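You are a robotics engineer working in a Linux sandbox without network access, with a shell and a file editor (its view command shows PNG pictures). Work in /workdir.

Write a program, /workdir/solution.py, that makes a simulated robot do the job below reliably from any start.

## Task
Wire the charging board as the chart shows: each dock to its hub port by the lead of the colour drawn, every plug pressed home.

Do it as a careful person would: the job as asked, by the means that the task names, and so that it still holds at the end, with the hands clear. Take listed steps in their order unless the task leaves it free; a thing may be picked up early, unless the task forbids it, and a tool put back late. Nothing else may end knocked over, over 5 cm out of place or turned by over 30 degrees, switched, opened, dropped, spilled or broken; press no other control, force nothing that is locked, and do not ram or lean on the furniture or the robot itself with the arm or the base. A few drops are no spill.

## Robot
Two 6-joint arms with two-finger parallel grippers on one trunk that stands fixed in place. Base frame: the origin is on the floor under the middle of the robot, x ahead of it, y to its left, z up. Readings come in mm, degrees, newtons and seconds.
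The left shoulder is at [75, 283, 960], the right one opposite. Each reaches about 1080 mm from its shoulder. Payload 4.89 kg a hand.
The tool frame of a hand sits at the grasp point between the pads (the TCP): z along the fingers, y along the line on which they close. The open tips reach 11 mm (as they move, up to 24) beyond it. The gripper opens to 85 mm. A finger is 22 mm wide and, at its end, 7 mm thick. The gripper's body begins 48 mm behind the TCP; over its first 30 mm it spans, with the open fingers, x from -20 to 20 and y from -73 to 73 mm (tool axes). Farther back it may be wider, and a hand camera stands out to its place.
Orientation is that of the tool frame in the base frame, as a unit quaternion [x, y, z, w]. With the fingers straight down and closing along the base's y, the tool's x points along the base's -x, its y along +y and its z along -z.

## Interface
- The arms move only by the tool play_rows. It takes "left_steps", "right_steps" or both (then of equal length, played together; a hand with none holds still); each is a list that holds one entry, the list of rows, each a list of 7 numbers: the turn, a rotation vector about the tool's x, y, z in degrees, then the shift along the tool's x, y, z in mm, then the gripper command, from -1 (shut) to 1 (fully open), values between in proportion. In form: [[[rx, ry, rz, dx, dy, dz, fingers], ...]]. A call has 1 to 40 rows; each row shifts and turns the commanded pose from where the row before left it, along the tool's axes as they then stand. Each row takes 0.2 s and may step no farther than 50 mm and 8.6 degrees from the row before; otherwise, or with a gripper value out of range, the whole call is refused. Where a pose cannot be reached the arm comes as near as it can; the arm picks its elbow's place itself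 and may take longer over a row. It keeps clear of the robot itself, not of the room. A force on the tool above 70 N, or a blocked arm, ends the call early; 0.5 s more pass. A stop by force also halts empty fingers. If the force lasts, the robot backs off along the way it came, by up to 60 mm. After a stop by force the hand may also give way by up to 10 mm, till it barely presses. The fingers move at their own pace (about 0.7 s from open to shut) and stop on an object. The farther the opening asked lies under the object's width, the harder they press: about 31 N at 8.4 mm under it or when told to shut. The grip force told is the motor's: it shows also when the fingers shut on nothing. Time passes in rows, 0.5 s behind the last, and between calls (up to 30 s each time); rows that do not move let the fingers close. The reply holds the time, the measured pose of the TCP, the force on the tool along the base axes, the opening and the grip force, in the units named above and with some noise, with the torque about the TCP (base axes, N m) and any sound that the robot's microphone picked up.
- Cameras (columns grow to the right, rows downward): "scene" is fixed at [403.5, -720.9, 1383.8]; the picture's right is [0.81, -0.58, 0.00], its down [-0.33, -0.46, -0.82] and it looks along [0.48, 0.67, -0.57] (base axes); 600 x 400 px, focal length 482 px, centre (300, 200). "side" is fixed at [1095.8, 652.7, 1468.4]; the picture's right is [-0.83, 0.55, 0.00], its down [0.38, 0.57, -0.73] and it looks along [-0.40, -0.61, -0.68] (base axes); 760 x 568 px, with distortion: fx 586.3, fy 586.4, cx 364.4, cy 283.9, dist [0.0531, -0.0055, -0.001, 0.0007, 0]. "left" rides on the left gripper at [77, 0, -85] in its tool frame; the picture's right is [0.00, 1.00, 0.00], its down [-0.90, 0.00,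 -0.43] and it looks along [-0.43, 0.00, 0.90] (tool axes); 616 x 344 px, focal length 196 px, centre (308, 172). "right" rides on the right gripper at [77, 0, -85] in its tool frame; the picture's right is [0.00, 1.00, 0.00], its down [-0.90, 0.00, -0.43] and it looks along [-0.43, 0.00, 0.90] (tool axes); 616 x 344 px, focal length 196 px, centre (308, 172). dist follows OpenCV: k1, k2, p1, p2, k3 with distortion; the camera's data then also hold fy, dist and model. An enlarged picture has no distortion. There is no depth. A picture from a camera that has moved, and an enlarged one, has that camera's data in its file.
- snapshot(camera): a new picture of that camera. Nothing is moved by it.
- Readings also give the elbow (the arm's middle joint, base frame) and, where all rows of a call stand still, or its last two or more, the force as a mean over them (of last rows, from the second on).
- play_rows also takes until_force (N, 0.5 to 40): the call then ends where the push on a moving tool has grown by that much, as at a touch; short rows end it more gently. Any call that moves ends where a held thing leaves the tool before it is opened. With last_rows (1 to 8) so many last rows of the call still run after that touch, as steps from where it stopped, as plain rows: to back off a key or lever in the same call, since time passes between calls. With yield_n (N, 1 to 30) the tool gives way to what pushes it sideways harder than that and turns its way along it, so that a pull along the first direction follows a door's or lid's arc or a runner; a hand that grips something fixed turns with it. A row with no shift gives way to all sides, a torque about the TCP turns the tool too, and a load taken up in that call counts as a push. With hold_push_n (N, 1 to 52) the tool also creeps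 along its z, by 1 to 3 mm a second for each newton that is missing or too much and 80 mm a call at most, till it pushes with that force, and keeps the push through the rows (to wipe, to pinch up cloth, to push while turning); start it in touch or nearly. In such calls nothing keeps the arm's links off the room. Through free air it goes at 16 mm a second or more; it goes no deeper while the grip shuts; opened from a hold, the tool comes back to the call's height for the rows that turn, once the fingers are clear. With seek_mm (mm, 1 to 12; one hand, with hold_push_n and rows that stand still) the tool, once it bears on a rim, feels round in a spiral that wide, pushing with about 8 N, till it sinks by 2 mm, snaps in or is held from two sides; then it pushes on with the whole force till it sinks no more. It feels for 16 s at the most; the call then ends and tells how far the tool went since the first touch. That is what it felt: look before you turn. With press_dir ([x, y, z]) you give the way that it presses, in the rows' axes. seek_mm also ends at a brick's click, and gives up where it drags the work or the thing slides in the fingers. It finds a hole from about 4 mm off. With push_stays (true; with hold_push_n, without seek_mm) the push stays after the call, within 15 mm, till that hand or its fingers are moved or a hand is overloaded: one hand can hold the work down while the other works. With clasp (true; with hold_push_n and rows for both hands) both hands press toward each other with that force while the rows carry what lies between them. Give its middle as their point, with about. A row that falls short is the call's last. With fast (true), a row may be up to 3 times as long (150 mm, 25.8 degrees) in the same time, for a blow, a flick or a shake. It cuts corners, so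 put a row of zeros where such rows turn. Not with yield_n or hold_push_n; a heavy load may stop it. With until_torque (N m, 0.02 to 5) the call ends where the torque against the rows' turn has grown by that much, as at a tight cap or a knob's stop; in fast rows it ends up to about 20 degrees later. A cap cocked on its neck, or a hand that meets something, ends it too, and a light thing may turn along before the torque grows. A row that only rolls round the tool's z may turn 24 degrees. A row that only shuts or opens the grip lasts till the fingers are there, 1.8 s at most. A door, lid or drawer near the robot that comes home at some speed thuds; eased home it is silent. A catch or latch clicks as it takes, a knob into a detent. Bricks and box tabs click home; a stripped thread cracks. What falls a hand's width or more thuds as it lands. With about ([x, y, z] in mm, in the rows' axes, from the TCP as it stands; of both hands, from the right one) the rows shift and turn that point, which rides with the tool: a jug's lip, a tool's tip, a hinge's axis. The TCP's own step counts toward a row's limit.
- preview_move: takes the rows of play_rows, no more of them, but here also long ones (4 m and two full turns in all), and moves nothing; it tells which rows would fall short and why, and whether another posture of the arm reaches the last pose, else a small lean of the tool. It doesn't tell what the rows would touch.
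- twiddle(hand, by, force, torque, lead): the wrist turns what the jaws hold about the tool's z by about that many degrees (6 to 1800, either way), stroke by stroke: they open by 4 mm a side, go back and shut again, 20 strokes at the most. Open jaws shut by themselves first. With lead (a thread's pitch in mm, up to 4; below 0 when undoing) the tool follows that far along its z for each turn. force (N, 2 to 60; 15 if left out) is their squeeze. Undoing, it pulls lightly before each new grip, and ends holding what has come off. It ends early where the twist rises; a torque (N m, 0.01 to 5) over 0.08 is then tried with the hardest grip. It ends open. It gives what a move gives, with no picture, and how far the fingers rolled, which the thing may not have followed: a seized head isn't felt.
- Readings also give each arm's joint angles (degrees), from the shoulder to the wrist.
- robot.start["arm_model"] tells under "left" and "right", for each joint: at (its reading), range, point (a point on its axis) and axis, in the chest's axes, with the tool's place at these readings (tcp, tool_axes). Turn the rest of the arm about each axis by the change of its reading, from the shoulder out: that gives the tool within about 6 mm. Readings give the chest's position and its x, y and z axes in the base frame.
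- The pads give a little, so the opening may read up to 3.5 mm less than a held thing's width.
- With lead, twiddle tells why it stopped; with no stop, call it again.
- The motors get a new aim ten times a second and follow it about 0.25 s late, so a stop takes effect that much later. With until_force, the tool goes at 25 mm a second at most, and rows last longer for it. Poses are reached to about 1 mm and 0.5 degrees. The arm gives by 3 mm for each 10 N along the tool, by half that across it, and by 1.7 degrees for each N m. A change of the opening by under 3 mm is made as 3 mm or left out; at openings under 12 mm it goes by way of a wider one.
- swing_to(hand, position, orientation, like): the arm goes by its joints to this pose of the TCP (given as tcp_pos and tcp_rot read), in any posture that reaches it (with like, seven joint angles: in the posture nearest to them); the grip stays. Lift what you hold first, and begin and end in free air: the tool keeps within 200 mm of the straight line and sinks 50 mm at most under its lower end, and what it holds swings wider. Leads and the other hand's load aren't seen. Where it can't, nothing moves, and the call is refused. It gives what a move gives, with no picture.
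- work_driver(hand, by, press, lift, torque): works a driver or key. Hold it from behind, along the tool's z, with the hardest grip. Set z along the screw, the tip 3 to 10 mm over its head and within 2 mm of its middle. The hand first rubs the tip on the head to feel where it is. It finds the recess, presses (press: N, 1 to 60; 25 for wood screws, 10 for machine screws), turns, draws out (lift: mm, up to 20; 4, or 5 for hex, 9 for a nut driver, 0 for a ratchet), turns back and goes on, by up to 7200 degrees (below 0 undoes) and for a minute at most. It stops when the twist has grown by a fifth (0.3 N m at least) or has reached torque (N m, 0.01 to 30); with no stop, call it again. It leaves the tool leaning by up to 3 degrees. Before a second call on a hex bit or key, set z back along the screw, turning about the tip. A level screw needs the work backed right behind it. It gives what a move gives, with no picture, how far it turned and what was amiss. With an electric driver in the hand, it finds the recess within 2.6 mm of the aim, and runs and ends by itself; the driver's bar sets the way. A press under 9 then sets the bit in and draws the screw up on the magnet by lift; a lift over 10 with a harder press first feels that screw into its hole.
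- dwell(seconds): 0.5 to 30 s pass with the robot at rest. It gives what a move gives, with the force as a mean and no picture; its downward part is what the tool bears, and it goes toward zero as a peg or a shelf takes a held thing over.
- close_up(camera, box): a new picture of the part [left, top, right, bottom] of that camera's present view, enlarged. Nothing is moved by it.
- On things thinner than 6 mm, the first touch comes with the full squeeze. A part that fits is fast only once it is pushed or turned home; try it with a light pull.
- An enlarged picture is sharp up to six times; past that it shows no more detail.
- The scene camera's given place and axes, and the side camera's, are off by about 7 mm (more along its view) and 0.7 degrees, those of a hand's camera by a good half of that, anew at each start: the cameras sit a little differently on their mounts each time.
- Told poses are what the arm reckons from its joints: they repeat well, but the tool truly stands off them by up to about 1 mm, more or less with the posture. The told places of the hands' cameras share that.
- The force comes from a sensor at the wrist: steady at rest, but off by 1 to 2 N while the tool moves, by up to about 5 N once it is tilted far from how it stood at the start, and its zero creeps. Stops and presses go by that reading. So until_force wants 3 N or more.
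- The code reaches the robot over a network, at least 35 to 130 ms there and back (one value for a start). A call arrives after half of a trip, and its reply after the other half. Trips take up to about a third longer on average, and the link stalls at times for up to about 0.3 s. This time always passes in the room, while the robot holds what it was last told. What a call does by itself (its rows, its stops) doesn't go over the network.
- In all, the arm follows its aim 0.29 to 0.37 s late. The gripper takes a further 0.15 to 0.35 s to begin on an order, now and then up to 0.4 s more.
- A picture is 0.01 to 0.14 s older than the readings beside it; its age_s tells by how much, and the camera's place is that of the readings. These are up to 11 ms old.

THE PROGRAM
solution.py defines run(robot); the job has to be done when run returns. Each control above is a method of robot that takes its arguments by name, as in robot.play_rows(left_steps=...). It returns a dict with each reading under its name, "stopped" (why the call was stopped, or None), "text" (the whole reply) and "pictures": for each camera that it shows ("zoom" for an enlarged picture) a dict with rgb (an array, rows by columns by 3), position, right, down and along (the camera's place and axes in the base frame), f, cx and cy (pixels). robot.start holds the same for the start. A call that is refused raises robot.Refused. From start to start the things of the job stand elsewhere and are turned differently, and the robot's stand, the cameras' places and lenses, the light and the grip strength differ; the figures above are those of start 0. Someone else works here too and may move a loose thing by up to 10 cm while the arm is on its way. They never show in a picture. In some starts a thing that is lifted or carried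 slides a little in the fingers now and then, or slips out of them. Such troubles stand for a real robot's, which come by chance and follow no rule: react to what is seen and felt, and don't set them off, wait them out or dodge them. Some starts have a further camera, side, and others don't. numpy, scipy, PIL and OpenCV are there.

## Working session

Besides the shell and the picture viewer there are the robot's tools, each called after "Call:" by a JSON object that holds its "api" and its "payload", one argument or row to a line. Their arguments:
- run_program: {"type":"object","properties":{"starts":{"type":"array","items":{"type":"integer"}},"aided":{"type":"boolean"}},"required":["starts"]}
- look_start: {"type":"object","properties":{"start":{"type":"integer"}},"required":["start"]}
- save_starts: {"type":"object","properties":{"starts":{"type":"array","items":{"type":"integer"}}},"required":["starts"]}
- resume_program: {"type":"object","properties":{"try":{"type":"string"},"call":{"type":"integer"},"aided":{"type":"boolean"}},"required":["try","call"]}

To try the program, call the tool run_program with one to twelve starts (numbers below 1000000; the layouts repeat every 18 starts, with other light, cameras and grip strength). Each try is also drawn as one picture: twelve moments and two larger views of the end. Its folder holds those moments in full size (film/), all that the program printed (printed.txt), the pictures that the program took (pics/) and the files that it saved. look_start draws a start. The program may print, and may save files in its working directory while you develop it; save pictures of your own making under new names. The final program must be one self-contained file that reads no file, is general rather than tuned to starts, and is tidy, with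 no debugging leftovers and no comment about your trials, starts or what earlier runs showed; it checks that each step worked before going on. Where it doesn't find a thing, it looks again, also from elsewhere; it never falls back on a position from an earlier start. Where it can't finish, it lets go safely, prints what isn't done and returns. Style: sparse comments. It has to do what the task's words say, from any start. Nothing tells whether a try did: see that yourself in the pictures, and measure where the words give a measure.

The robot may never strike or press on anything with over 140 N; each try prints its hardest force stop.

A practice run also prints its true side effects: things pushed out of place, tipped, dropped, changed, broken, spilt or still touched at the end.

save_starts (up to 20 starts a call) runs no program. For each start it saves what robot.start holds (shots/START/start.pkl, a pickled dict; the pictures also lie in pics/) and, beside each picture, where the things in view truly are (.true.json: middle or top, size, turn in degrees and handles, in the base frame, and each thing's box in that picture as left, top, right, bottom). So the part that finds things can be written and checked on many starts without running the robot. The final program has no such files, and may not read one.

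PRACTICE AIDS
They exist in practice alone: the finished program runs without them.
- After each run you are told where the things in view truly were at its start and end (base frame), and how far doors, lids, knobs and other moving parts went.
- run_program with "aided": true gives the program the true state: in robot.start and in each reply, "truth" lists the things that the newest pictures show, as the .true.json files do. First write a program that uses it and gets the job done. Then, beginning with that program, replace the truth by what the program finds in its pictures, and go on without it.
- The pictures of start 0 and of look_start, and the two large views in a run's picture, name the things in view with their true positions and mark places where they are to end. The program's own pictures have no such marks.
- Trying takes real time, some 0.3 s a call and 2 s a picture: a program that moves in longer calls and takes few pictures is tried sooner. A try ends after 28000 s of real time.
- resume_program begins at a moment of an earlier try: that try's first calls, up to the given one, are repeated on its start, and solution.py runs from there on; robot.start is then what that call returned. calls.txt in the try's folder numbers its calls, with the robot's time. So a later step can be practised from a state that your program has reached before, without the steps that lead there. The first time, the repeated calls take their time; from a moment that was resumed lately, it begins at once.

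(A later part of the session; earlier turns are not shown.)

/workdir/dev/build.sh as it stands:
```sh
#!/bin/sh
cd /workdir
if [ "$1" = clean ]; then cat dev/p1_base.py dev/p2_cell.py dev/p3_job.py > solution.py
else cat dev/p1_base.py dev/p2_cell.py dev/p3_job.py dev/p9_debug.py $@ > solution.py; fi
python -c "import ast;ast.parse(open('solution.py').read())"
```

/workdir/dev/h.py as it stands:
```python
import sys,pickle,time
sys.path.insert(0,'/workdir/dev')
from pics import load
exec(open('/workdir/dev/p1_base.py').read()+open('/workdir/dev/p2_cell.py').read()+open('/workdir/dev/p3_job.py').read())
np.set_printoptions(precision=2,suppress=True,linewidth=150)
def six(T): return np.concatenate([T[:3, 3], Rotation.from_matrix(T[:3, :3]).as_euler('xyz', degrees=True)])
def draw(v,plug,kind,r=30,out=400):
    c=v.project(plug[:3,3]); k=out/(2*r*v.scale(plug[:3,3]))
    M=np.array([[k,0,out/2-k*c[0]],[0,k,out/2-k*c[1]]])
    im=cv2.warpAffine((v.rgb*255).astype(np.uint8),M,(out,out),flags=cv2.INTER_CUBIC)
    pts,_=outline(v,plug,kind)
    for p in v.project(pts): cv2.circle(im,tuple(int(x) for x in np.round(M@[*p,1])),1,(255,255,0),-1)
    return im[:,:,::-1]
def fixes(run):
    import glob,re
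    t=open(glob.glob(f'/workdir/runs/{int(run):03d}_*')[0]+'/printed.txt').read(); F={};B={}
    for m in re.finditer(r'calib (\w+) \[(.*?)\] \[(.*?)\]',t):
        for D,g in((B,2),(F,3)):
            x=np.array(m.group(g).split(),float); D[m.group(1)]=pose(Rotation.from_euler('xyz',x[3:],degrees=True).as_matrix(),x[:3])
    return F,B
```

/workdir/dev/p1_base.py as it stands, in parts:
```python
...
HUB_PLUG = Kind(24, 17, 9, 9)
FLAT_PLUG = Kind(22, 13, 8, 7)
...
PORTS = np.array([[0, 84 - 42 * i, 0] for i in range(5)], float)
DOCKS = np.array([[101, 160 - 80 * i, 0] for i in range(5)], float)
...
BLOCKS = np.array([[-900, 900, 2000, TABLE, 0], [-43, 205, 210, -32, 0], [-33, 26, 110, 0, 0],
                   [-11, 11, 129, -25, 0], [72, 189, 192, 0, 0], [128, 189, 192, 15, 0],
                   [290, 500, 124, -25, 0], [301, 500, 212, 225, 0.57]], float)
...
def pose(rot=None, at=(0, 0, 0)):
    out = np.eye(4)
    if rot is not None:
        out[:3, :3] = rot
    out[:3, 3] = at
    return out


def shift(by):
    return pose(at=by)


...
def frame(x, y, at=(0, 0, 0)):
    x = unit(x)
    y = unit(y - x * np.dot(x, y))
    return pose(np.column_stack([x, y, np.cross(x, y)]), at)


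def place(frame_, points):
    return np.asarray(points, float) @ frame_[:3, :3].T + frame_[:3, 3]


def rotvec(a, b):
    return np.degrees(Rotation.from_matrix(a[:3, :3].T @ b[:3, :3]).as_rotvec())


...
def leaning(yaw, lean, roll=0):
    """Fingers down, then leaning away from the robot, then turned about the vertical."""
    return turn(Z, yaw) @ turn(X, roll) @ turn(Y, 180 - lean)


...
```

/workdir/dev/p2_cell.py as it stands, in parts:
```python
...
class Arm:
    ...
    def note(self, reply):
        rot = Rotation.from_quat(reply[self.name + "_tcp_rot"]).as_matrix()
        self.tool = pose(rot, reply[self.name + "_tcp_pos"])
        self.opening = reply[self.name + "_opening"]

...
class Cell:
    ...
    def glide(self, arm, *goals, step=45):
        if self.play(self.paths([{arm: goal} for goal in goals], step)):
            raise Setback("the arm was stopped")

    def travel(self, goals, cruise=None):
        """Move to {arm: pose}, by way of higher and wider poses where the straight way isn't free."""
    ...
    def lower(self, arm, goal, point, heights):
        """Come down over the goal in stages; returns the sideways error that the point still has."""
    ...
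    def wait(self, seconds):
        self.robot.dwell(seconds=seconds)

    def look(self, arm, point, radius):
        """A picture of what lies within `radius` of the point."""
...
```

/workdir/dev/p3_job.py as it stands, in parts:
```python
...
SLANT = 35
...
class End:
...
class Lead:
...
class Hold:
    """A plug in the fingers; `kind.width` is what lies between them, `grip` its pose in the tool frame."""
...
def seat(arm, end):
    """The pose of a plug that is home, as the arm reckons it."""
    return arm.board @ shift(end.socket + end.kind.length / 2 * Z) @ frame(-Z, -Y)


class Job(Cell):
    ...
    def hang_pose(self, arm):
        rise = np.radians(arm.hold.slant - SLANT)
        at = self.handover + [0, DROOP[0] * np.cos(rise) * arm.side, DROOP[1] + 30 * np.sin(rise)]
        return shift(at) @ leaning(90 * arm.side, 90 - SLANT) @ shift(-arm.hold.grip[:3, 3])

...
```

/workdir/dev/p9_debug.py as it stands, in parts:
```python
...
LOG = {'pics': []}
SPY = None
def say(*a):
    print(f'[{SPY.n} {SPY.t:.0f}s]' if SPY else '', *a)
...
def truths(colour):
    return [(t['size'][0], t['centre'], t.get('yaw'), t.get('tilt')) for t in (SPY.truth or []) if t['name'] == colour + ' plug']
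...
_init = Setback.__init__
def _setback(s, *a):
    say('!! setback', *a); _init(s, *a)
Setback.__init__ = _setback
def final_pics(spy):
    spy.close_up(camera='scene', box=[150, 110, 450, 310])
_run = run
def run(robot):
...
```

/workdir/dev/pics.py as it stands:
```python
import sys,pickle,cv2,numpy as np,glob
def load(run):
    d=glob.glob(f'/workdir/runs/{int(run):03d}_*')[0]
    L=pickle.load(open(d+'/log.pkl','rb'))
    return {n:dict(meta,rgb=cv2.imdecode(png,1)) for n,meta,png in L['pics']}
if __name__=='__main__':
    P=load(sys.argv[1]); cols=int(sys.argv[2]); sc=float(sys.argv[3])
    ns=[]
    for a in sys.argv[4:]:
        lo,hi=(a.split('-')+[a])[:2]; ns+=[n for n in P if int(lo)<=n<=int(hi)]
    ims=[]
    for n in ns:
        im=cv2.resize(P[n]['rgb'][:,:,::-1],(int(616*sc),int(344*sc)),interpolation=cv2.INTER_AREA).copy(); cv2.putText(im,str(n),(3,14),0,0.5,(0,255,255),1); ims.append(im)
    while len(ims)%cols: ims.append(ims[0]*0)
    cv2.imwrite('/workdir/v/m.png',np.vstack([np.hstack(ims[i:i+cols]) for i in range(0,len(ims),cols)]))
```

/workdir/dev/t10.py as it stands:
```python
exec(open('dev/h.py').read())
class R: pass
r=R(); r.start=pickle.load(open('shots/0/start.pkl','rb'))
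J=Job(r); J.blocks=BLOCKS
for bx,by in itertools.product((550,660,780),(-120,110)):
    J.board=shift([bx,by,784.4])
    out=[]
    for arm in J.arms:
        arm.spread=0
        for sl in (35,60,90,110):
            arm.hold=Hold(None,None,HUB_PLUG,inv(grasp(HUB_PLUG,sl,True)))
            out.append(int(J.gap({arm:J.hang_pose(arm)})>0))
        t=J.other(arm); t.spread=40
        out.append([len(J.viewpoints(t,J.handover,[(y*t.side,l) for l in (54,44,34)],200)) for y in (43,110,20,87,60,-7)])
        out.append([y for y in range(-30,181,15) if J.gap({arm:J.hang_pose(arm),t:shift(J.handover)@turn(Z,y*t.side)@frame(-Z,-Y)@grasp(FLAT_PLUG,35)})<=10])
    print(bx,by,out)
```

```bash
cd /workdir && head -60 runs/011_start0/printed.txt; grep -n "STOP" runs/011_start0/printed.txt
```

```text
[8 21s] calib right [764.53  -9.74 783.88   0.     0.    -0.11] [-0.55 -1.82 -2.39 -0.22 -0.13  0.22]
chart: red from dock 1 to port 2
chart: orange from dock 4 to port 3
chart: green from dock 2 to port 1
chart: blue from dock 3 to port 5
chart: purple from dock 5 to port 4
[18 43s] calib left [763.2  -10.04 783.57   0.     0.    -0.04] [-1.62  1.35  1.78  0.2   0.18 -0.67]
[22 54s] survey [('red', array([ 666.45, -204.34,  743.17]), set()), ('orange', array([947.37, 232.27, 743.17]), set()), ('green', array([664.57, 178.98, 743.17]), set()), ('blue', array([ 919.05, -273.69,  743.17]), set()), ('purple', array([790.  , 241.97, 743.17]), set())]
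[22 54s] == pick_up  red
[27 60s] find_plugs [(17, array([ 667.47, -204.7 ,  744.1 ]), 153, array([-0.01,  0.03]), 0.95), (13, array([ 704.95, -224.04,  743.61]), 152, array([-0.02, -0.08]), 0.94), (17, array([ 668.41, -203.28,  780.12]), 154, array([0.03, 0.74]), 0.63)] [(17.0, [667.0, -205.0, 744.0], -27.0, 90), (13.0, [704.0, -225.0, 744.0], -27.0, 90)]
[29 67s]   fit red 17 moved [ 0.03 -0.18 -0.01 -0.01 -0.02  0.  ] score 0.93
[31 70s]   push 4 True nudge [-0.5  0.2  0. ] tool [ 660.6 -219.9  762.8] err [ 1.06 -0.69  0.  ] F [1.0, -0.3, 2.5] 
[33 71s]   fit red 17 moved [ 0.17 -0.08  0.    0.    0.    0.12] score 0.76
[33 71s]    right open 16.8 30.8 grip [-5.44  0.08 24.74] slant 35.1 front 8.8 fit True
[33 71s] == take_hanging right red
[39 88s] find_plugs [] [(17.0, [700.0, 64.0, 1235.0], 179.0, 16), (13.0, [764.0, 66.0, 979.0], -24.0, 7)]
[39 88s] !! setback the loose red plug is not in sight
the loose red plug is not in sight
[39 88s] == take_hanging right red
[44 99s] find_plugs [] [(17.0, [700.0, 64.0, 1236.0], 180.0, 16), (13.0, [730.0, 86.0, 976.0], -16.0, 2)]
[44 99s] !! setback the loose red plug is not in sight
the loose red plug is not in sight
[44 99s] == take_hanging right red
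[49 108s] find_plugs [] [(17.0, [699.0, 64.0, 1236.0], 180.0, 16), (13.0, [709.0, 90.0, 976.0], -12.0, 1)]
[49 108s] !! setback the loose red plug is not in sight
the loose red plug is not in sight
[49 108s] == take_hanging right red
[54 118s] find_plugs [] [(17.0, [700.0, 64.0, 1236.0], 180.0, 16), (13.0, [764.0, 66.0, 979.0], -23.0, 7)]
[54 118s] !! setback the loose red plug is not in sight
the loose red plug is not in sight
[54 118s] == take_hanging right red
[59 129s] find_plugs [] [(17.0, [700.0, 64.0, 1236.0], 180.0, 16), (13.0, [729.0, 86.0, 977.0], -16.0, 2)]
[59 129s] !! setback the loose red plug is not in sight
the loose red plug is not in sight
[59 129s] == take_hanging right red
[64 138s] find_plugs [] [(17.0, [699.0, 64.0, 1236.0], 180.0, 16), (13.0, [709.0, 90.0, 976.0], -13.0, 1)]
[64 138s] !! setback the loose red plug is not in sight
the loose red plug is not in sight
[64 138s] == take_hanging right red
[69 148s] find_plugs [] [(17.0, [700.0, 64.0, 1236.0], 180.0, 16), (13.0, [764.0, 66.0, 979.0], -24.0, 6)]
[69 148s] !! setback the loose red plug is not in sight
the loose red plug is not in sight
[69 148s] == lay_down right red
[73 161s] == pick_up  purple
[78 170s] find_plugs [(13, array([828.8 , 223.58, 743.67]), -25, array([0.01, 0.05]), 0.88), (17, array([790.73, 241.65, 745.53]), 155, array([0.  , 0.34]), 0.79)] [(17.0, [791.0, 241.0, 744.0], 155.0, 90), (13.0, [829.0, 224.0, 744.0], 155.0, 90)]
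[80 176s]   fit purple 17 moved [-0.31 -0.17 -0.01 -0.01  0.    0.24] score 0.89
[82 179s]   push 4 True nudge [ 0.94 -1.12  0.  ] tool [797.9 256.1 762.3] err [-0.87  0.08  0.  ] F [-2.2, 0.5, 1.3] 
[84 180s]   fit purple 17 moved [ 0.27 -0.08  0.    0.   -0.    0.12] score 0.57
[84 180s]    left open 16.8 30.7 grip [-5.99  0.08 23.89] slant 35.2 front 9.9 fit True
[84 180s] == take_hanging left purple
[84 180s] !! setback no free way for the arms
no free way for the arms
[84 180s] == take_hanging left purple
[84 180s] !! setback no free way for the arms
no free way for the arms
[84 180s] == take_hanging left purple
[84 180s] !! setback no free way for the arms
no free way for the arms
[84 180s] == take_hanging left purple
[84 180s] !! setback no free way for the arms
303:[317 662s]    STOP stopped in row 1 (left hand): the force on the tool passed its limit at 70 N (the readings are from after the stop); the commanded pose is now the measured one
```

```bash
cd /workdir && python - <<'E'
p='dev/p3_job.py'; s=open(p).read()
s=s.replace("leaning(90 * arm.side, 90 - SLANT) @ shift(-arm.hold.grip","leaning(-90 * arm.side, SLANT - 90) @ shift(-arm.hold.grip")
open(p,'w').write(s)
p='dev/p9_debug.py'; s=open(p).read()
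s=s.replace('''    say('!! setback', *a); _init(s, *a)
''','''    say('!! setback', *a); _init(s, *a)
    LOG['n'] = LOG.get('n', 0) + 1
    if LOG['n'] > MAXSET: raise RuntimeError('too many setbacks')
MAXSET = 6
''')
open(p,'w').write(s)
E
python dev/t10.py; dev/build.sh
```

```text
550 -120 [1, 1, 1, 1, [3, 3, 3, 3, 3, 3], [180], 1, 1, 1, 1, [3, 3, 3, 3, 3, 3], [180]]
550 110 [1, 1, 1, 1, [3, 3, 3, 3, 3, 3], [180], 1, 1, 1, 1, [3, 3, 3, 3, 3, 3], [180]]
660 -120 [1, 1, 1, 1, [3, 3, 3, 3, 3, 3], [180], 1, 1, 1, 1, [3, 3, 3, 3, 3, 3], [180]]
660 110 [1, 1, 1, 1, [3, 3, 3, 3, 3, 3], [180], 1, 1, 1, 1, [3, 3, 3, 3, 3, 3], [180]]
780 -120 [1, 1, 1, 1, [3, 3, 3, 3, 3, 3], [180], 1, 1, 1, 1, [3, 3, 3, 3, 3, 3], [180]]
780 110 [1, 1, 1, 1, [3, 3, 3, 3, 3, 3], [180], 1, 1, 1, 1, [3, 3, 3, 3, 3, 3], [180]]
```

Call:
{"api": "run_program", "payload": {
  "starts": [0],
  "aided": true
}}

```text
start 0: the program ran to its end; ended at 288 s after 167 calls; force stops 0; side effects: cb blue lead a is still touched; picture: runs/012_start0/film.png
truly, at the start (base frame, mm): red lead middle [642.0, -300.0, 742.0]; red plug middle [667.0, -205.0, 744.0], turned -27.0 degrees; red plug middle [704.0, -225.0, 744.0], turned -27.0 degrees; green lead middle [716.0, 262.0, 742.0]; green plug middle [666.0, 178.0, 744.0], turned 162.0 degrees; green plug middle [706.0, 165.0, 745.0], turned 162.0 degrees; blue lead middle [949.0, -366.0, 742.0]; blue plug middle [918.0, -273.0, 744.0], turned 6.0 degrees; blue plug middle [960.0, -270.0, 744.0], turned 6.0 degrees; orange lead middle [941.0, 329.0, 742.0]; orange plug middle [948.0, 231.0, 744.0], turned -163.0 degrees; orange plug middle [989.0, 243.0, 745.0], turned -163.0 degrees; purple lead middle [851.0, 318.0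, 742.0]; purple plug middle [791.0, 241.0, 744.0], turned 155.0 degrees; purple plug middle [829.0, 224.0, 744.0], turned 155.0 degrees
truly, at the end (base frame, mm): red lead middle [852.0, 59.0, 839.0]; red plug middle [765.0, 32.0, 796.0], turned 90.0 degrees; red plug middle [865.0, 150.0, 796.0], turned -90.0 degrees; green lead middle [830.0, 95.0, 882.0]; green plug middle [765.0, 74.0, 796.0], turned 90.0 degrees; green plug middle [865.0, 70.0, 796.0], turned -91.0 degrees; blue lead middle [949.0, -366.0, 742.0]; blue plug middle [919.0, -273.0, 745.0], turned 5.0 degrees; blue plug middle [960.0, -270.0, 744.0], turned 6.0 degrees; orange lead middle [941.0, 329.0, 742.0]; orange plug middle [948.0, 231.0, 744.0], turned -163.0 degrees; orange plug middle [989.0, 243.0, 745.0], turned -163.0 degrees; purple lead middle [852.0, -81.0, 846.0]; purple plug middle [765.0, -52.0, 796.0], turned 90.0 degrees; purple plug middle [865.0, -170.0, 796.0], turned -90.0 degrees
ip [ 2.22 -0.41 -8.87]
[155 267s] == pick_up  blue
[160 274s] find_plugs [(13, array([ 960.33, -269.04,  743.61]), -175, array([-0.01, -0.11]), 0.91), (17, array([ 918.32, -273.02,  744.45]), -174, array([0.  , 0.06]), 0.87)] [(17.0, [918.0, -273.0, 744.0], 6.0, 90), (13.0, [960.0, -270.0, 744.0], 6.0, 90)]
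[162 280s]   fit blue 17 moved [ 0.05 -0.14 -0.01  0.01  0.   -0.29] score 0.90
[164 283s]   push 4 False nudge [ 0.5  -1.19 -0.  ] tool [ 920.2 -289.9  762.5] err [-0.34  0.91  2.35] F [-0.3, 0.5, 3.5] 
[166 285s]   fit blue 17 moved [ 0.14 -0.08 -0.    0.   -0.    0.12] score 0.71
[166 285s]    right open 16.8 30.9 grip [-5.07  0.08 24.89] slant 35.0 front 8.5 fit True
[166 285s] == take_hanging right blue
[166 285s] !! setback no free way for the arms
no free way for the arms
[166 285s] == take_hanging right blue
[166 285s] !! setback no free way for the arms
no free way for the arms
[166 285s] == take_hanging right blue
[166 285s] !! setback no free way for the arms
no free way for the arms
[166 285s] == take_hanging right blue
[166 285s] !! setback no free way for the arms
no free way for the arms
[166 285s] == take_hanging right blue
[166 285s] !! setback no free way for the arms
no free way for the arms
[166 285s] == take_hanging right blue
[166 285s] !! setback no free way for the arms
no free way for the arms
[166 285s] == take_hanging right blue
[166 285s] !! setback no free way for the arms
Traceback (most recent call last):
  File "solution.py", line 1300, in run
    _run(SPY)
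    ~~~~^^^^^
  File "solution.py", line 1210, in run
    job.work()
    ~~~~~~~~^^
  File "solution.py", line 1187, in work
    self.wire(lead)
    ~~~~~~~~~^^^^^^
  File "solution.py", line 1139, in wire
    self.step(lead)
    ~~~~~~~~~^^^^^^
  File "solution.py", line 1129, in step
    self.take_hanging(holders[0])
    ~~~~~~~~~~~~~~~~~^^^^^^^^^^^^
  File "solution.py", line 1248, in w
    r = f(*a, **k)
  File "solution.py", line 975, in take_hanging
    self.travel({holder: top, taker: first}, {holder: 360, taker: CRUISE})
    ~~~~~~~~~~~^^^^^^^^^^^^^^^^^^^^^^^^^^^^^^^^^^^^^^^^^^^^^^^^^^^^^^^^^^^
  File "solution.py", line 596, in travel
    raise Setback("no free way for the arms")
          ~~~~~~~^^^^^^^^^^^^^^^^^^^^^^^^^^^^
  File "solution.py", line 1289, in _setback
    if LOG['n'] > MAXSET: raise RuntimeError('too many setbacks')
                          ^^^^^^^^^^^^^^^^^^^^^^^^^^^^^^^^^^^^^^^
RuntimeError: too many setbacks
[167 285s] END pics 54 cpu 28
```

```bash
cd /workdir && sed -n 8,200p runs/012_start0/printed.txt | cut -c1-230 | head -90
```

```text
[22 52s] survey [('red', array([ 666.59, -204.54,  743.21]), set()), ('orange', array([947.  , 232.45, 743.21]), set()), ('green', array([664.19, 179.02, 743.21]), set()), ('blue', array([ 918.98, -273.87,  743.21]), set()), ('pur
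[22 52s] == pick_up  red
[27 58s] find_plugs [(17, array([ 667.48, -204.67,  744.06]), 153, array([-0.01,  0.03]), 0.96), (13, array([ 704.92, -223.99,  743.58]), 152, array([-0.01, -0.08]), 0.95), (17, array([ 668.38, -203.39,  780.07]), 154, array([0.03
[29 65s]   fit red 17 moved [-0.   -0.35 -0.01  0.   -0.02 -0.07] score 0.93
[31 68s]   push 4 True nudge [-0.99  0.5   0.  ] tool [ 659.9 -219.6  762.6] err [ 0.72 -0.57  0.  ] F [0.7, -0.8, 2.4] 
[33 69s]   fit red 17 moved [ 0.06 -0.09 -0.    0.    0.    0.12] score 0.74
[33 69s]    right open 17.2 30.8 grip [-5.67  0.09 24.58] slant 34.8 front 9.0 fit True
[33 69s] == take_hanging right red
[38 82s] find_plugs [(13, array([709.98,   8.95, 927.13]), -173, array([-1.  , -0.06]), 0.85)] [(17.0, [700.0, 64.0, 1235.0], 0.0, 97), (13.0, [710.0, 5.0, 927.0], -167.0, 3)]
[40 84s]   fit red 13 moved [ 0.    1.18 -1.05 -1.02  0.16  0.73] score 0.97
[43 86s]   fit red 13 moved [-0.    0.03 -1.06 -0.    0.18 -0.02] score 0.95
[43 86s]    left open 13.2 30.9 grip [ 4.08 -0.03 21.4 ] slant 35.2 front 6.1 fit True
[43 86s] == plug_in left red
[45 92s]   fit red 13 moved [ 0.78 -0.12  0.73 -0.   -0.39  0.18] score 0.60
[45 92s]    left open 12.9 30.7 grip [ 5.13  0.1  21.62] slant 35.5 front 5.4 fit True
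[45 92s]   socket [101. 160.   0.] off [0.39 0.41 0.  ] score 0.97
[48 96s]   push 11 True nudge [ 0.37  0.26 -0.  ] tool [856.1 149.7 822.7] err [-0.16 -0.43  0.  ] F [0.5, 0.2, 1.4] tip [ 0.38 -0.44  0.59]
[49 98s]   push 22 True nudge [-0.16 -0.43  0.  ] tool [856.1 149.5 822.7] err [ 0.  -0.2  0. ] F [1.3, 0.4, 3.9] tip [ 0.45 -0.49  0.6 ]
[50 98s]   fit red 13 moved [ 0.   -0.13 -0.14  0.    0.17  0.19] score 0.61
[50 98s]    left open 12.9 31.0 grip [ 5.37  0.23 22.19] slant 35.4 front 4.7 fit True
[53 101s]   push 11 True nudge [-0.1  -0.06  0.  ] tool [856.3 150.3 822.8] err [0.56 0.16 0.  ] F [0.1, -1.0, 1.3] tip [0.6  0.3  0.04]
[56 105s]   push 11 True nudge [-0.09 -0.11  0.  ] tool [857.6 150.4 822.7] err [0.02 0.38 0.  ] F [1.1, 0.2, 2.0] tip [ 1.9   0.65 -0.05]
[59 108s]   push 11 True nudge [-0.45 -0.39  0.  ] tool [854.5 149.9 820.1] err [ 0.24 -0.33  0.  ] F [0.7, -0.9, 1.4] tip [-1.52  0.06 -2.73]
[60 110s]    ~ heard: snap
[60 110s]   push 22 True nudge [ 0.24 -0.33  0.  ] tool [854.6 149.8 816.2] err [ 0.1 -0.1  0. ] F [0.3, -0.6, 1.9] tip [-1.34 -0.12 -6.61]
[62 113s] == plug_in right red
[64 117s]   fit red 17 moved [ 1.21 -0.14  0.79  0.   -0.65  0.2 ] score 0.76
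[64 117s]    right open 16.8 31.3 grip [-4.34  0.22 25.13] slant 35.4 front 8.0 fit True
[64 117s]   socket [ 0. 42.  0.] off [0.31 0.16 0.  ] score 0.95
[67 121s]   push 11 True nudge [-0.35 -0.46  0.  ] tool [746.4  32.1 822.6] err [ 0.9  -0.63  0.  ] F [-0.4, -1.1, 2.4] tip [ 0.24 -0.09 -0.15]
[68 123s]   push 22 True nudge [ 0.9  -0.63  0.  ] tool [747.9  32.  817.3] err [ 1.5 -0.1  0. ] F [0.8, -1.2, 1.4] tip [ 2.06 -0.03 -5.3 ]
[69 126s]   push 28 True nudge [ 1.5 -0.1  0. ] tool [749.7  32.1 815.5] err [1.8 0.1 0. ] F [0.6, -0.6, 1.7] tip [ 3.95 -0.08 -7.05]
[70 128s]   push 34 True nudge [1.8 0.1 0. ] tool [750.8  32.1 814.4] err [1.1 0.  0. ] F [0.9, -1.6, 3.4] tip [ 5.05  0.08 -8.15]
[71 128s]   fit red 17 moved [-3.99 -0.05 -0.    0.05  0.04  0.06] score 0.54
[73 131s] == press_again  red
[75 135s]   fit red 17 moved [-5.14  0.16 -0.01  0.29  0.25 -0.95] score 0.95
[78 138s]   fit red 17 moved [-0.33 -0.01 -0.48 -0.    0.39  0.03] score 0.65
[78 138s]    left open 17.2 30.9 grip [ 4.65  0.01 17.67] slant 34.8 front 8.8 fit True
[79 140s]    ~ heard: snap
[79 140s]   push 22 True nudge [ 1.86  0.46 -0.  ] tool [758.   32.3 813.3] err [ 0.6 -0.4  0. ] F [-2.1, -3.7, 1.9] tip [ 1.15 -0.08 -8.44]
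[81 143s] == pick_up  purple
[86 150s] find_plugs [(13, array([828.37, 223.78, 743.87]), -25, array([0.01, 0.05]), 0.89), (17, array([790.4 , 241.87, 745.77]), 154, array([0.01, 0.35]), 0.75)] [(17.0, [791.0, 241.0, 744.0], 155.0, 90), (13.0, [829.0, 224.0, 7
[88 156s]   fit purple 17 moved [-0.63 -0.11 -0.01 -0.    0.    0.07] score 0.89
[90 159s]   push 4 False nudge [-2.63 -2.39 -0.  ] tool [797.  258.  762.1] err [1.86 2.58 0.81] F [-2.2, -0.1, 2.1] 
[92 160s]   fit purple 17 moved [-0.29 -0.06 -0.   -0.    0.01  0.09] score 0.50
[92 160s]    left open 16.8 30.3 grip [-4.47  0.06 23.16] slant 35.2 front 9.6 fit True
[92 160s] == take_hanging left purple
[97 172s] find_plugs [(13, array([709.58,   2.49, 928.95]), -7, array([-1.  ,  0.04]), 0.84)] [(17.0, [701.0, -65.0, 1234.0], -180.0, 94), (13.0, [710.0, 1.0, 929.0], -14.0, 3)]
[99 174s]   fit purple 13 moved [ 0.05  0.22  3.29  1.05 -0.02 -0.08] score 0.95
[102 177s]   fit purple 13 moved [ 0.   -0.06 -0.23 -0.    0.06  0.09] score 0.79
[102 177s]    right open 13.2 30.6 grip [ 4.74  0.06 19.77] slant 34.7 front 7.0 fit True
[102 177s] == plug_in right purple
[104 183s]   fit purple 13 moved [-0.22 -0.01 -0.27 -0.    0.19  0.01] score 0.59
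[104 183s]    right open 13.2 30.6 grip [ 4.39  0.07 19.74] slant 34.6 front 7.3 fit True
[104 183s]   socket [ 101. -160.    0.] off [0.8 0.5 0. ] score 0.98
[107 186s]   push 11 True nudge [-0.1  -0.79 -0.  ] tool [ 857.6 -169.7  821.9] err [-1.15  0.82  0.  ] F [-2.5, -0.5, 0.5] tip [-0.02  0.23  1.19]
[108 188s]    ~ heard: snap
[108 188s]   push 22 True nudge [-1.15  0.82  0.  ] tool [ 857.6 -170.   813.8] err [ 0.  -0.3  0. ] F [1.8, -1.6, 1.9] tip [ 0.19 -0.06 -6.86]
[110 191s] == plug_in left purple
[112 196s]   fit purple 17 moved [ 1.01 -0.05  0.95 -0.   -0.52  0.08] score 0.59
[112 196s]    left open 16.8 31.2 grip [-3.11  0.11 23.43] slant 35.7 front 8.7 fit True
[112 196s]   socket [  0. -42.   0.] off [0.18 0.07 0.  ] score 0.94
[115 199s]   push 11 True nudge [-0.64 -0.58  0.  ] tool [746.4 -52.3 818.7] err [0. 0. 0.] F [1.7, -0.6, 1.3] tip [-0.17 -0.08 -2.93]
[116 201s]    ~ heard: snap
[116 201s]   push 22 True nudge [0. 0. 0.] tool [746.6 -52.  813.6] err [0.2 0.3 0. ] F [1.1, -1.2, 1.4] tip [ 0.03 -0.02 -8.03]
[118 204s] == pick_up  green
[123 211s] find_plugs [(17, array([665.3 , 178.44, 743.79]), -18, array([-0.01,  0.  ]), 0.87), (11, array([705.38, 165.41, 744.25]), -19, array([0.  , 0.09]), 0.8)] [(17.0, [666.0, 178.0, 744.0], 162.0, 90), (11.0, [706.0, 165.0,
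[125 217s]   fit green 17 moved [-0.14 -0.3  -0.01  0.   -0.01  0.1 ] score 0.95
[127 220s]   push 4 True nudge [ 0.03 -0.36 -0.  ] tool [671.2 194.4 762.5] err [0.95 0.38 0.  ] F [-1.9, 1.2, 1.2] 
[129 221s]   fit green 17 moved [-0.03 -0.01 -0.   -0.    0.01  0.02] score 0.64
[129 221s]    left open 16.8 30.7 grip [-5.55  0.01 24.64] slant 35.0 front 9.0 fit True
[129 221s] == take_hanging left green
[134 233s] find_plugs [(11, array([710.15,   2.57, 928.84]), -108, array([-1.  ,  0.01]), 0.85)] [(17.0, [703.0, -65.0, 1235.0], -180.0, 90), (11.0, [710.0, 1.0, 929.0], -12.0, 2)]
[136 236s]   fit green 10 moved [ 0.    1.25  0.44 -0.28  0.08  0.04] score 0.81
[139 239s]   fit green 10 moved [ 0.    0.03  0.47 -0.   -0.04 -0.05] score 0.88
[139 239s]    right open 11.2 30.4 grip [ 2.85 -0.03 16.93] slant 34.9 front 10.5 fit True
[139 239s] == plug_in right green
[141 244s]   fit green 10 moved [ 0.1  -0.08  0.07 -0.   -0.02  0.13] score 0.86
[141 244s]    right open 11.2 31.5 grip [ 2.96  0.05 16.98] slant 34.9 front 10.4 fit True
[141 244s]   socket [101.  80.   0.] off [0.1  0.25 0.  ] score 0.97
[144 248s]   push 11 True nudge [-0.24  0.22  0.  ] tool [859.2  70.1 815.7] err [-1.   -0.42  0.  ] F [-0.9, -1.5, 1.7] tip [ 0.91 -0.13 -4.86]
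[145 251s]    ~ heard: snap
[145 251s]   push 22 True nudge [-1.   -0.42  0.  ] tool [858.7  70.  811. ] err [-0.5 -0.1  0. ] F [2.1, -2.3, 2.8] tip [ 0.78 -0.22 -9.48]
[147 253s] == plug_in left green
[149 259s]   fit green 17 moved [ 0.46  0.05  0.53 -0.   -0.3  -0.07] score 0.80
[149 259s]    left open 16.8 30.5 grip [-4.85 -0.04 24.71] slant 35.3 front 8.6 fit True
[149 259s]   socket [ 0. 84.  0.] off [ 0.4  -0.05  0.  ] score 0.95
[152 262s]   push 11 True nudge [0.3  0.62 0.  ] tool [746.2  74.4 818. ] err [ 2.32 -0.17  0.  ] F [1.3, 0.2, 1.0] tip [ 1.08 -0.19 -3.98]
[153 265s]    ~ heard: snap
[153 265s]   push 22 True nudge [ 2.32 -0.17  0.  ] tool [747.1  74.  813. ] err [ 0.9 -0.4  0. ] F [3.1, 0.2, 2.6] tip [ 2.22 -0.41 -8.87]
```

View /workdir/runs/012_start0/film.png

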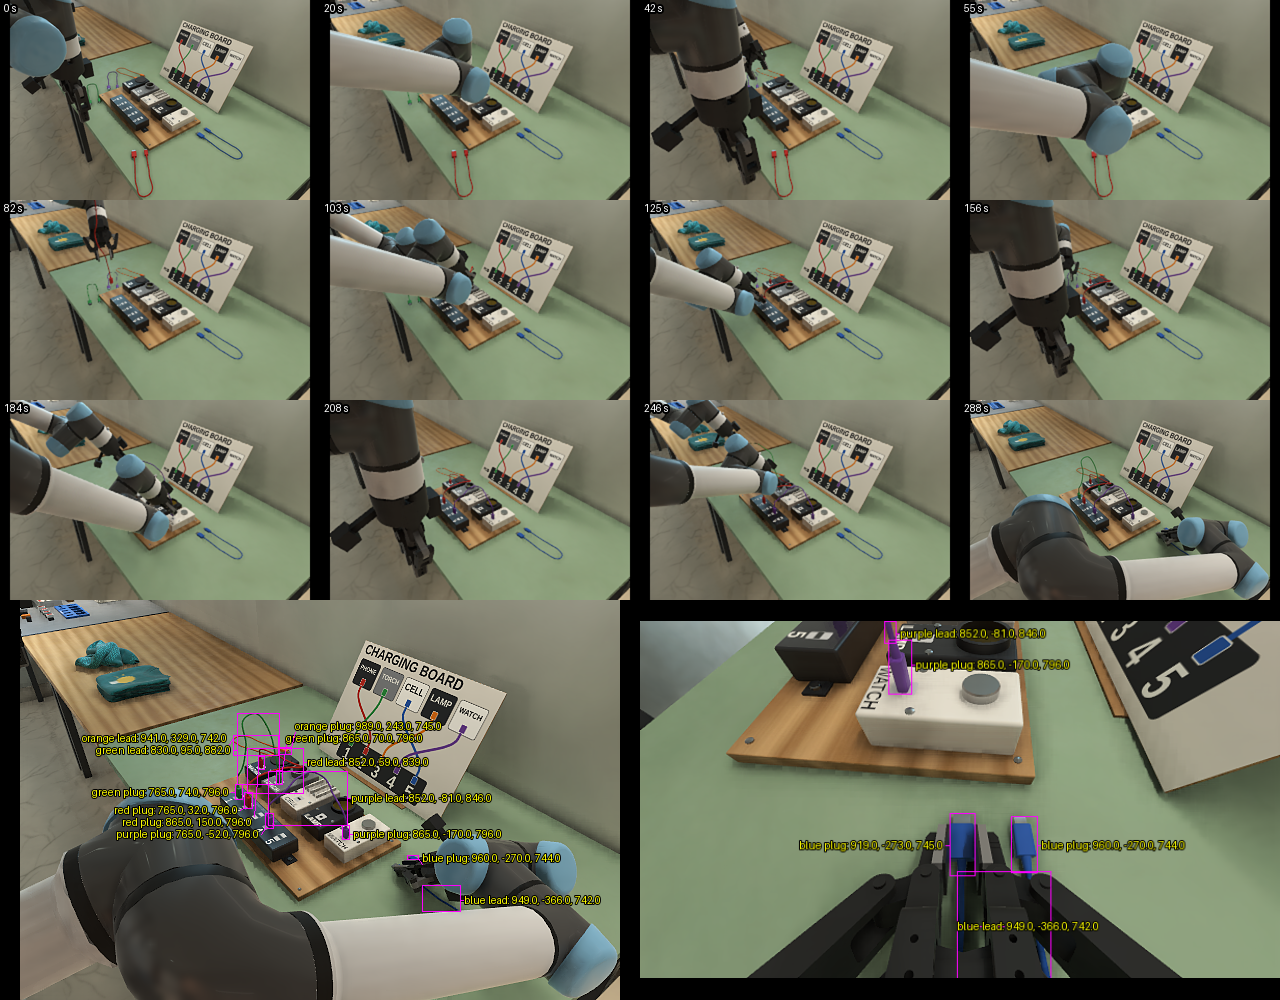

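```bash
cd /workdir && grep -n "seek_mm\|yield_n\|hold_push" dev/*.py | head; sed -n 60,72p runs/012_start0/calls.txt | cut -c1-260; python dev/pics.py 12 3 0.7 45 50 64 71 75 78
```

```text
60 110.3 s play_rows
61 111.6 s play_rows
62 113.0 s play_rows
63 117.4 s play_rows
64 117.5 s close_up
65 118.4 s play_rows
66 119.3 s play_rows
67 121.0 s play_rows
68 123.2 s play_rows
69 125.5 s play_rows
70 127.9 s play_rows
71 128.0 s close_up
72 129.3 s play_rows
```

View /workdir/v/m.png

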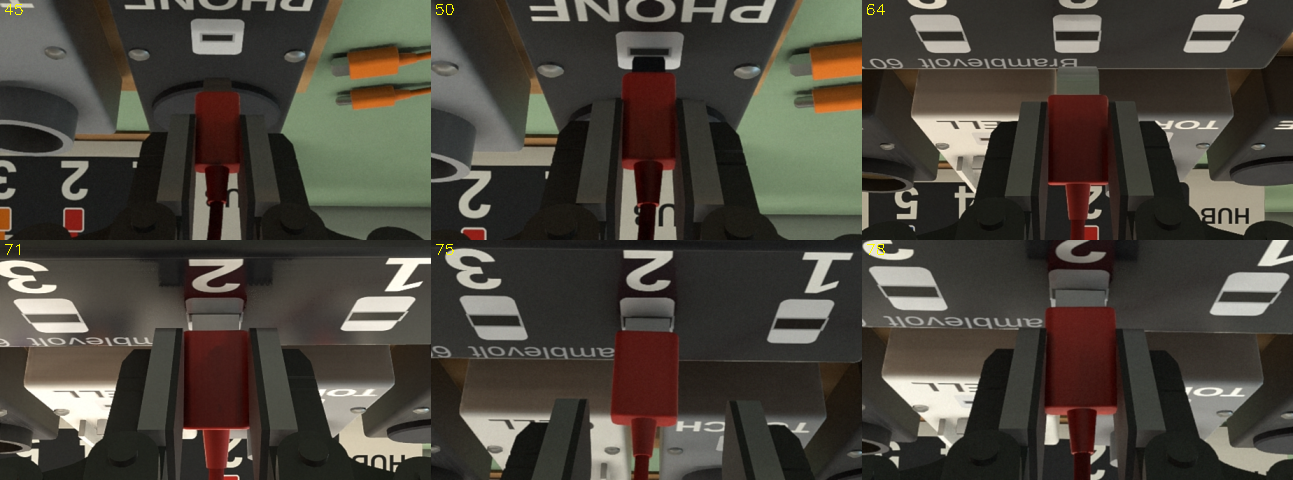

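```bash
cd /workdir && cat > dev/x_common.py <<'E'

def rebuild(robot, calib):
    start = dict(robot.start); pics = {}
    for n in ('left', 'right'):
        r = robot.snapshot(camera=n); pics[n] = r['pictures'][n]; start.update({k: v for k, v in r.items() if k != 'pictures'})
    start['pictures'] = pics; robot.start = start
    J = Job(robot); J.blocks = BLOCKS
    def P(x): return pose(Rotation.from_euler('xyz', x[3:], degrees=True).as_matrix(), x[:3])
    for a in J.arms:
        a.board, a.fix = P(calib[a.name][0]), P(calib[a.name][1])
    J.board = J.arms[1].board
    return J
def show(J, arm, tag=''):
    say(tag, 'tool', arm.tool[:3, 3], 'err', (arm.tool - arm.aim)[:3, 3], 'rot', rotvec(arm.aim, arm.tool), 'F', SPY.last[arm.name + '_wrist_force'], 'T', SPY.last[arm.name + '_ft_torque'])
def truth_of(J, arm, colour):
    J.look(arm, place(arm.tool, [0, 0, 20]), 30); say('   truth', truths(colour))
E
grep calib runs/012_start0/printed.txt
cat > dev/x1.py <<'E'
CAL = {'right': ([764.53,-9.74,783.88,0,0,-0.11], [-0.55,-1.82,-2.39,-0.22,-0.13,0.22]), 'left': ([763.2,-10.04,783.57,0,0,-0.04], [-1.62,1.35,1.78,0.2,0.18,-0.67])}
def _run(robot):
    J = rebuild(robot, CAL); arm = J.arms[0]; arm.spread = 0
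    lead = Lead('red', End(HUB_PLUG, PORTS[1]), End(FLAT_PLUG, DOCKS[0]))
    arm.hold = hold = Hold(lead, lead.hub, HUB_PLUG, frame([np.sin(np.radians(35.4)), 0, np.cos(np.radians(35.4))], -Y, [-4.34, 0.22, 25.13]))
    truth_of(J, arm, 'red')
    home = shift([0.2, 0.16, 0]) @ seat(arm, lead.hub)
    touch = shift([0, 0, 9]) @ home @ inv(hold.grip)
    e = J.lower(arm, touch, hold.tip, [9, 4])
    J.glide(arm, shift(0.7 * e - 3 * Z) @ arm.aim); show(J, arm, 'start')
    for i in range(17):
        goal = shift(-1.0 * Z) @ arm.aim
        step = [*rotvec(arm.aim, goal), *(inv(arm.aim) @ goal)[:3, 3], -1]
        r = robot.play_rows(right_steps=[[[float(v) for v in step], [0,0,0,0,0,0,-1], [0,0,0,0,0,0,-1]]]); arm.aim = goal; arm.note(r)
        show(J, arm, str(i))
        if i % 4 == 3: truth_of(J, arm, 'red')
        if 'snap' in r['text'] or r['right_wrist_force'][2] > 36: break
    truth_of(J, arm, 'red')
E
dev/build.sh dev/x_common.py dev/x1.py
```

```text
[8 20s] calib right [764.58  -9.72 783.97   0.     0.    -0.11] [-0.48 -1.88 -2.18 -0.22 -0.15  0.21]
[18 42s] calib left [763.25  -9.77 783.61   0.     0.    -0.06] [-1.4   1.49  1.66  0.2   0.18 -0.64]
```

Call:
{"api": "resume_program", "payload": {
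  "try": "012_start0",
  "call": 63,
  "aided": true
}}

```text
start 0: the program ran to its end; ended at 142 s after 29 calls; force stops 0; side effects: cb red lead a is still touched; picture: runs/013_start0/film.png
truly, at the start (base frame, mm): red lead middle [642.0, -300.0, 742.0]; red plug middle [667.0, -205.0, 744.0], turned -27.0 degrees; red plug middle [704.0, -225.0, 744.0], turned -27.0 degrees; green lead middle [716.0, 262.0, 742.0]; green plug middle [666.0, 178.0, 744.0], turned 162.0 degrees; green plug middle [706.0, 165.0, 745.0], turned 162.0 degrees; blue lead middle [949.0, -366.0, 742.0]; blue plug middle [918.0, -273.0, 744.0], turned 6.0 degrees; blue plug middle [960.0, -270.0, 744.0], turned 6.0 degrees; orange lead middle [941.0, 329.0, 742.0]; orange plug middle [948.0, 231.0, 744.0], turned -163.0 degrees; orange plug middle [989.0, 243.0, 745.0], turned -163.0 degrees; purple lead middle [851.0, 318.0, 742.0]; purple plug middle [791.0, 241.0, 744.0], turned 155.0 degrees; purple plug middle [829.0, 224.0, 744.0], turned 155.0 degrees
truly, at the end (base frame, mm): red lead middle [853.0, 61.0, 849.0]; red plug middle [766.0, 32.0, 800.0], turned 90.0 degrees; red plug middle [865.0, 150.0, 796.0], turned -90.0 degrees; green lead middle [716.0, 262.0, 742.0]; green plug middle [666.0, 178.0, 744.0], turned 162.0 degrees; green plug middle [706.0, 165.0, 745.0], turned 162.0 degrees; blue lead middle [949.0, -366.0, 742.0]; blue plug middle [918.0, -273.0, 744.0], turned 6.0 degrees; blue plug middle [960.0, -270.0, 744.0], turned 6.0 degrees; orange lead middle [941.0, 329.0, 742.0]; orange plug middle [948.0, 231.0, 744.0], turned -163.0 degrees; orange plug middle [989.0, 243.0, 745.0], turned -163.0 degrees; purple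 lead middle [851.0, 318.0, 742.0]; purple plug middle [791.0, 241.0, 744.0], turned 155.0 degrees; purple plug middle [829.0, 224.0, 744.0], turned 155.0 degrees
ot [-0.06 -0.24 -0.09] F [0.2, -1.2, 4.2] T [0.21, 0.0, 0.12]
[9 124s] 2 tool [745.8  32.5 822.9] err [-0.7  -0.13  2.05] rot [-0.06 -0.35 -0.09] F [-0.7, -1.3, 6.3] T [0.17, -0.05, 0.1]
[10 125s] 3 tool [745.8  32.5 822.8] err [-0.7  -0.13  2.95] rot [ 0.05 -0.49 -0.12] F [-0.5, -1.3, 7.9] T [0.13, -0.04, 0.09]
[11 125s]    truth [(17.0, [764.0, 33.0, 805.0], 90.0, 9), (13.0, [865.0, 150.0, 796.0], -90.0, 0)]
[12 127s] 4 tool [745.8  32.6 822.8] err [-0.7  -0.03  3.95] rot [ 0.04 -0.6  -0.12] F [-0.8, -1.5, 9.6] T [0.14, -0.06, 0.09]
[13 128s] 5 tool [745.8  32.6 822.7] err [-0.7  -0.03  4.85] rot [-0.03 -0.71  0.02] F [-0.7, -1.6, 11.4] T [0.1, -0.03, 0.07]
[14 129s] 6 tool [745.8  32.6 822.7] err [-0.7  -0.03  5.85] rot [-0.03 -0.71  0.02] F [-1.4, -1.5, 12.8] T [0.07, -0.11, 0.06]
[15 130s] 7 tool [745.9  32.7 822.7] err [-0.6   0.07  6.85] rot [-0.03 -0.85  0.02] F [-1.1, -1.9, 12.8] T [0.1, -0.14, 0.08]
[16 130s]    truth [(17.0, [764.0, 33.0, 805.0], 90.0, 9), (13.0, [865.0, 150.0, 796.0], -90.0, 0)]
[17 132s] 8 tool [745.9  32.7 822.6] err [-0.6   0.07  7.75] rot [-0.03 -0.85  0.02] F [-1.7, -1.8, 14.3] T [0.11, -0.16, 0.09]
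[18 133s] 9 tool [746.   32.7 822.6] err [-0.5   0.07  8.75] rot [-0.14 -0.96  0.05] F [-1.9, -2.5, 16.5] T [0.2, -0.12, 0.07]
[19 134s] 10 tool [746.2  32.8 822.5] err [-0.3   0.17  9.65] rot [-0.1  -0.96  0.16] F [-1.9, -3.3, 17.9] T [0.23, -0.16, 0.1]
[20 136s] 11 tool [746.5  32.  818.1] err [-0.   -0.63  6.25] rot [-0.03 -1.07  0.02] F [1.4, -1.6, 12.4] T [0.19, -0.28, 0.11]
[21 136s]    truth [(17.0, [766.0, 32.0, 801.0], 90.0, 5), (13.0, [865.0, 150.0, 796.0], -90.0, 0)]
[22 137s] 12 tool [746.5  32.1 818. ] err [-0.   -0.53  7.15] rot [-0.03 -1.07  0.02] F [0.2, -3.4, 14.0] T [0.14, -0.27, 0.1]
[23 138s] 13 tool [746.4  32.2 817.8] err [-0.1  -0.43  7.95] rot [-0.03 -1.07  0.02] F [0.0, -3.7, 15.4] T [0.13, -0.3, 0.1]
[24 140s] 14 tool [746.4  32.5 817.5] err [-0.1  -0.13  8.65] rot [-0.03 -1.22  0.02] F [-0.3, -4.0, 17.1] T [0.15, -0.34, 0.12]
[25 141s] 15 tool [746.4  32.5 817.4] err [-0.1  -0.13  9.55] rot [-0.03 -1.32  0.02] F [0.0, -4.1, 17.5] T [0.13, -0.31, 0.11]
[26 141s]    truth [(17.0, [766.0, 32.0, 800.0], 90.0, 5), (13.0, [865.0, 150.0, 796.0], -90.0, 0)]
[27 142s] 16 tool [746.3  32.5 817.2] err [-0.2  -0.13 10.35] rot [ 0.11 -1.32  0.09] F [-0.4, -4.4, 19.2] T [0.14, -0.34, 0.12]
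[28 142s]    truth [(17.0, [766.0, 32.0, 800.0], 90.0, 5), (13.0, [865.0, 150.0, 796.0], -90.0, 0)]
[29 142s] END pics 9 cpu 0
```

```bash
cd /workdir && cat > dev/x2.py <<'E'
CAL = {'right': ([764.58,-9.72,783.97,0,0,-0.11], [-0.48,-1.88,-2.18,-0.22,-0.15,0.21]), 'left': ([763.25,-9.77,783.61,0,0,-0.06], [-1.4,1.49,1.66,0.2,0.18,-0.64])}
def _run(robot):
    J = rebuild(robot, CAL); arm = J.arms[0]; arm.spread = 0
    lead = Lead('red', End(HUB_PLUG, PORTS[1]), End(FLAT_PLUG, DOCKS[0]))
    arm.hold = hold = Hold(lead, lead.hub, HUB_PLUG, frame([np.sin(np.radians(34.8)), 0, np.cos(np.radians(34.8))], -Y, [-5.67, 0.09, 24.58]))
    truth_of(J, arm, 'red')
    for dz in (30, 70, 100, 100, 100):
        J.glide(arm, shift(dz * Z) @ arm.aim, step=30); truth_of(J, arm, 'red')
    J.travel({arm: J.hang_pose(arm)}); truth_of(J, arm, 'red')
    for i in range(3):
        J.wait(10); truth_of(J, arm, 'red')
    J.travel({arm: shift(J.handover + [0, -100, 250]) @ leaning(0, 35)}); truth_of(J, arm, 'red')
    for i in range(2):
        J.wait(10); truth_of(J, arm, 'red')
E
dev/build.sh dev/x_common.py dev/x2.py
```

```text
(no output)
```

Call:
{"api": "resume_program", "payload": {
  "try": "012_start0",
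  "call": 32,
  "aided": true
}}

```text
start 0: the program ran to its end; ended at 138 s after 28 calls; force stops 0; side effects: cb red lead a is still touched; picture: runs/014_start0/film.png
truly, at the start (base frame, mm): red lead middle [642.0, -300.0, 742.0]; red plug middle [667.0, -205.0, 744.0], turned -27.0 degrees; red plug middle [704.0, -225.0, 744.0], turned -27.0 degrees; green lead middle [716.0, 262.0, 742.0]; green plug middle [666.0, 178.0, 744.0], turned 162.0 degrees; green plug middle [706.0, 165.0, 745.0], turned 162.0 degrees; blue lead middle [949.0, -366.0, 742.0]; blue plug middle [918.0, -273.0, 744.0], turned 6.0 degrees; blue plug middle [960.0, -270.0, 744.0], turned 6.0 degrees; orange lead middle [941.0, 329.0, 742.0]; orange plug middle [948.0, 231.0, 744.0], turned -163.0 degrees; orange plug middle [989.0, 243.0, 745.0], turned -163.0 degrees; purple lead middle [851.0, 318.0, 742.0]; purple plug middle [791.0, 241.0, 744.0], turned 155.0 degrees; purple plug middle [829.0, 224.0, 744.0], turned 155.0 degrees
truly, at the end (base frame, mm): red lead middle [759.0, -100.0, 1071.0]; red plug middle [721.0, -99.0, 1162.0], turned 90.0 degrees; red plug middle [757.0, -84.0, 904.0], turned -61.0 degrees; green lead middle [716.0, 262.0, 742.0]; green plug middle [666.0, 178.0, 744.0], turned 162.0 degrees; green plug middle [706.0, 165.0, 745.0], turned 162.0 degrees; blue lead middle [949.0, -366.0, 742.0]; blue plug middle [918.0, -273.0, 744.0], turned 6.0 degrees; blue plug middle [960.0, -270.0, 744.0], turned 6.0 degrees; orange lead middle [941.0, 329.0, 742.0]; orange plug middle [948.0, 231.0, 744.0], turned -163.0 degrees; orange plug middle [989.0, 243.0, 745.0], turned -163.0 degrees; purple lead middle [851.0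, 318.0, 742.0]; purple plug middle [791.0, 241.0, 744.0], turned 155.0 degrees; purple plug middle [829.0, 224.0, 744.0], turned 155.0 degrees
[3 69s]    truth [(17.0, [667.0, -205.0, 745.0], -27.0, 90), (13.0, [704.0, -225.0, 744.0], -27.0, 90)]
[5 71s]    truth [(17.0, [668.0, -205.0, 774.0], -27.0, 93), (13.0, [704.0, -225.0, 744.0], -27.0, 90)]
[7 72s]    truth [(17.0, [668.0, -205.0, 844.0], -27.0, 93), (13.0, [705.0, -225.0, 746.0], -30.0, 90)]
[9 74s]    truth [(17.0, [669.0, -205.0, 944.0], -27.0, 93), (13.0, [709.0, -221.0, 753.0], -68.0, 55)]
[11 75s]    truth [(17.0, [669.0, -205.0, 1044.0], -27.0, 93), (13.0, [695.0, -239.0, 758.0], -176.0, 24)]
[13 77s]    truth [(17.0, [670.0, -205.0, 1143.0], -27.0, 93), (13.0, [615.0, -283.0, 842.0], 159.0, 5)]
[15 80s]    truth [(17.0, [703.0, 65.0, 1234.0], 0.0, 96), (13.0, [706.0, -11.0, 927.0], -170.0, 2)]
[17 90s]    truth [(17.0, [703.0, 65.0, 1234.0], 0.0, 96), (13.0, [708.0, -5.0, 926.0], -169.0, 2)]
[19 101s]    truth [(17.0, [703.0, 65.0, 1234.0], 0.0, 96), (13.0, [708.0, -5.0, 926.0], -169.0, 2)]
[21 112s]    truth [(17.0, [703.0, 65.0, 1234.0], 0.0, 96), (13.0, [708.0, -5.0, 926.0], -169.0, 2)]
[23 116s]    truth [(17.0, [722.0, -100.0, 1162.0], 90.0, 7), (13.0, [734.0, -71.0, 909.0], -54.0, 10)]
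[25 127s]    truth [(17.0, [722.0, -99.0, 1162.0], 90.0, 7), (13.0, [757.0, -84.0, 904.0], -61.0, 4)]
[27 138s]    truth [(17.0, [721.0, -99.0, 1162.0], 90.0, 7), (13.0, [757.0, -84.0, 904.0], -61.0, 4)]
[28 138s] END pics 16 cpu 1
```

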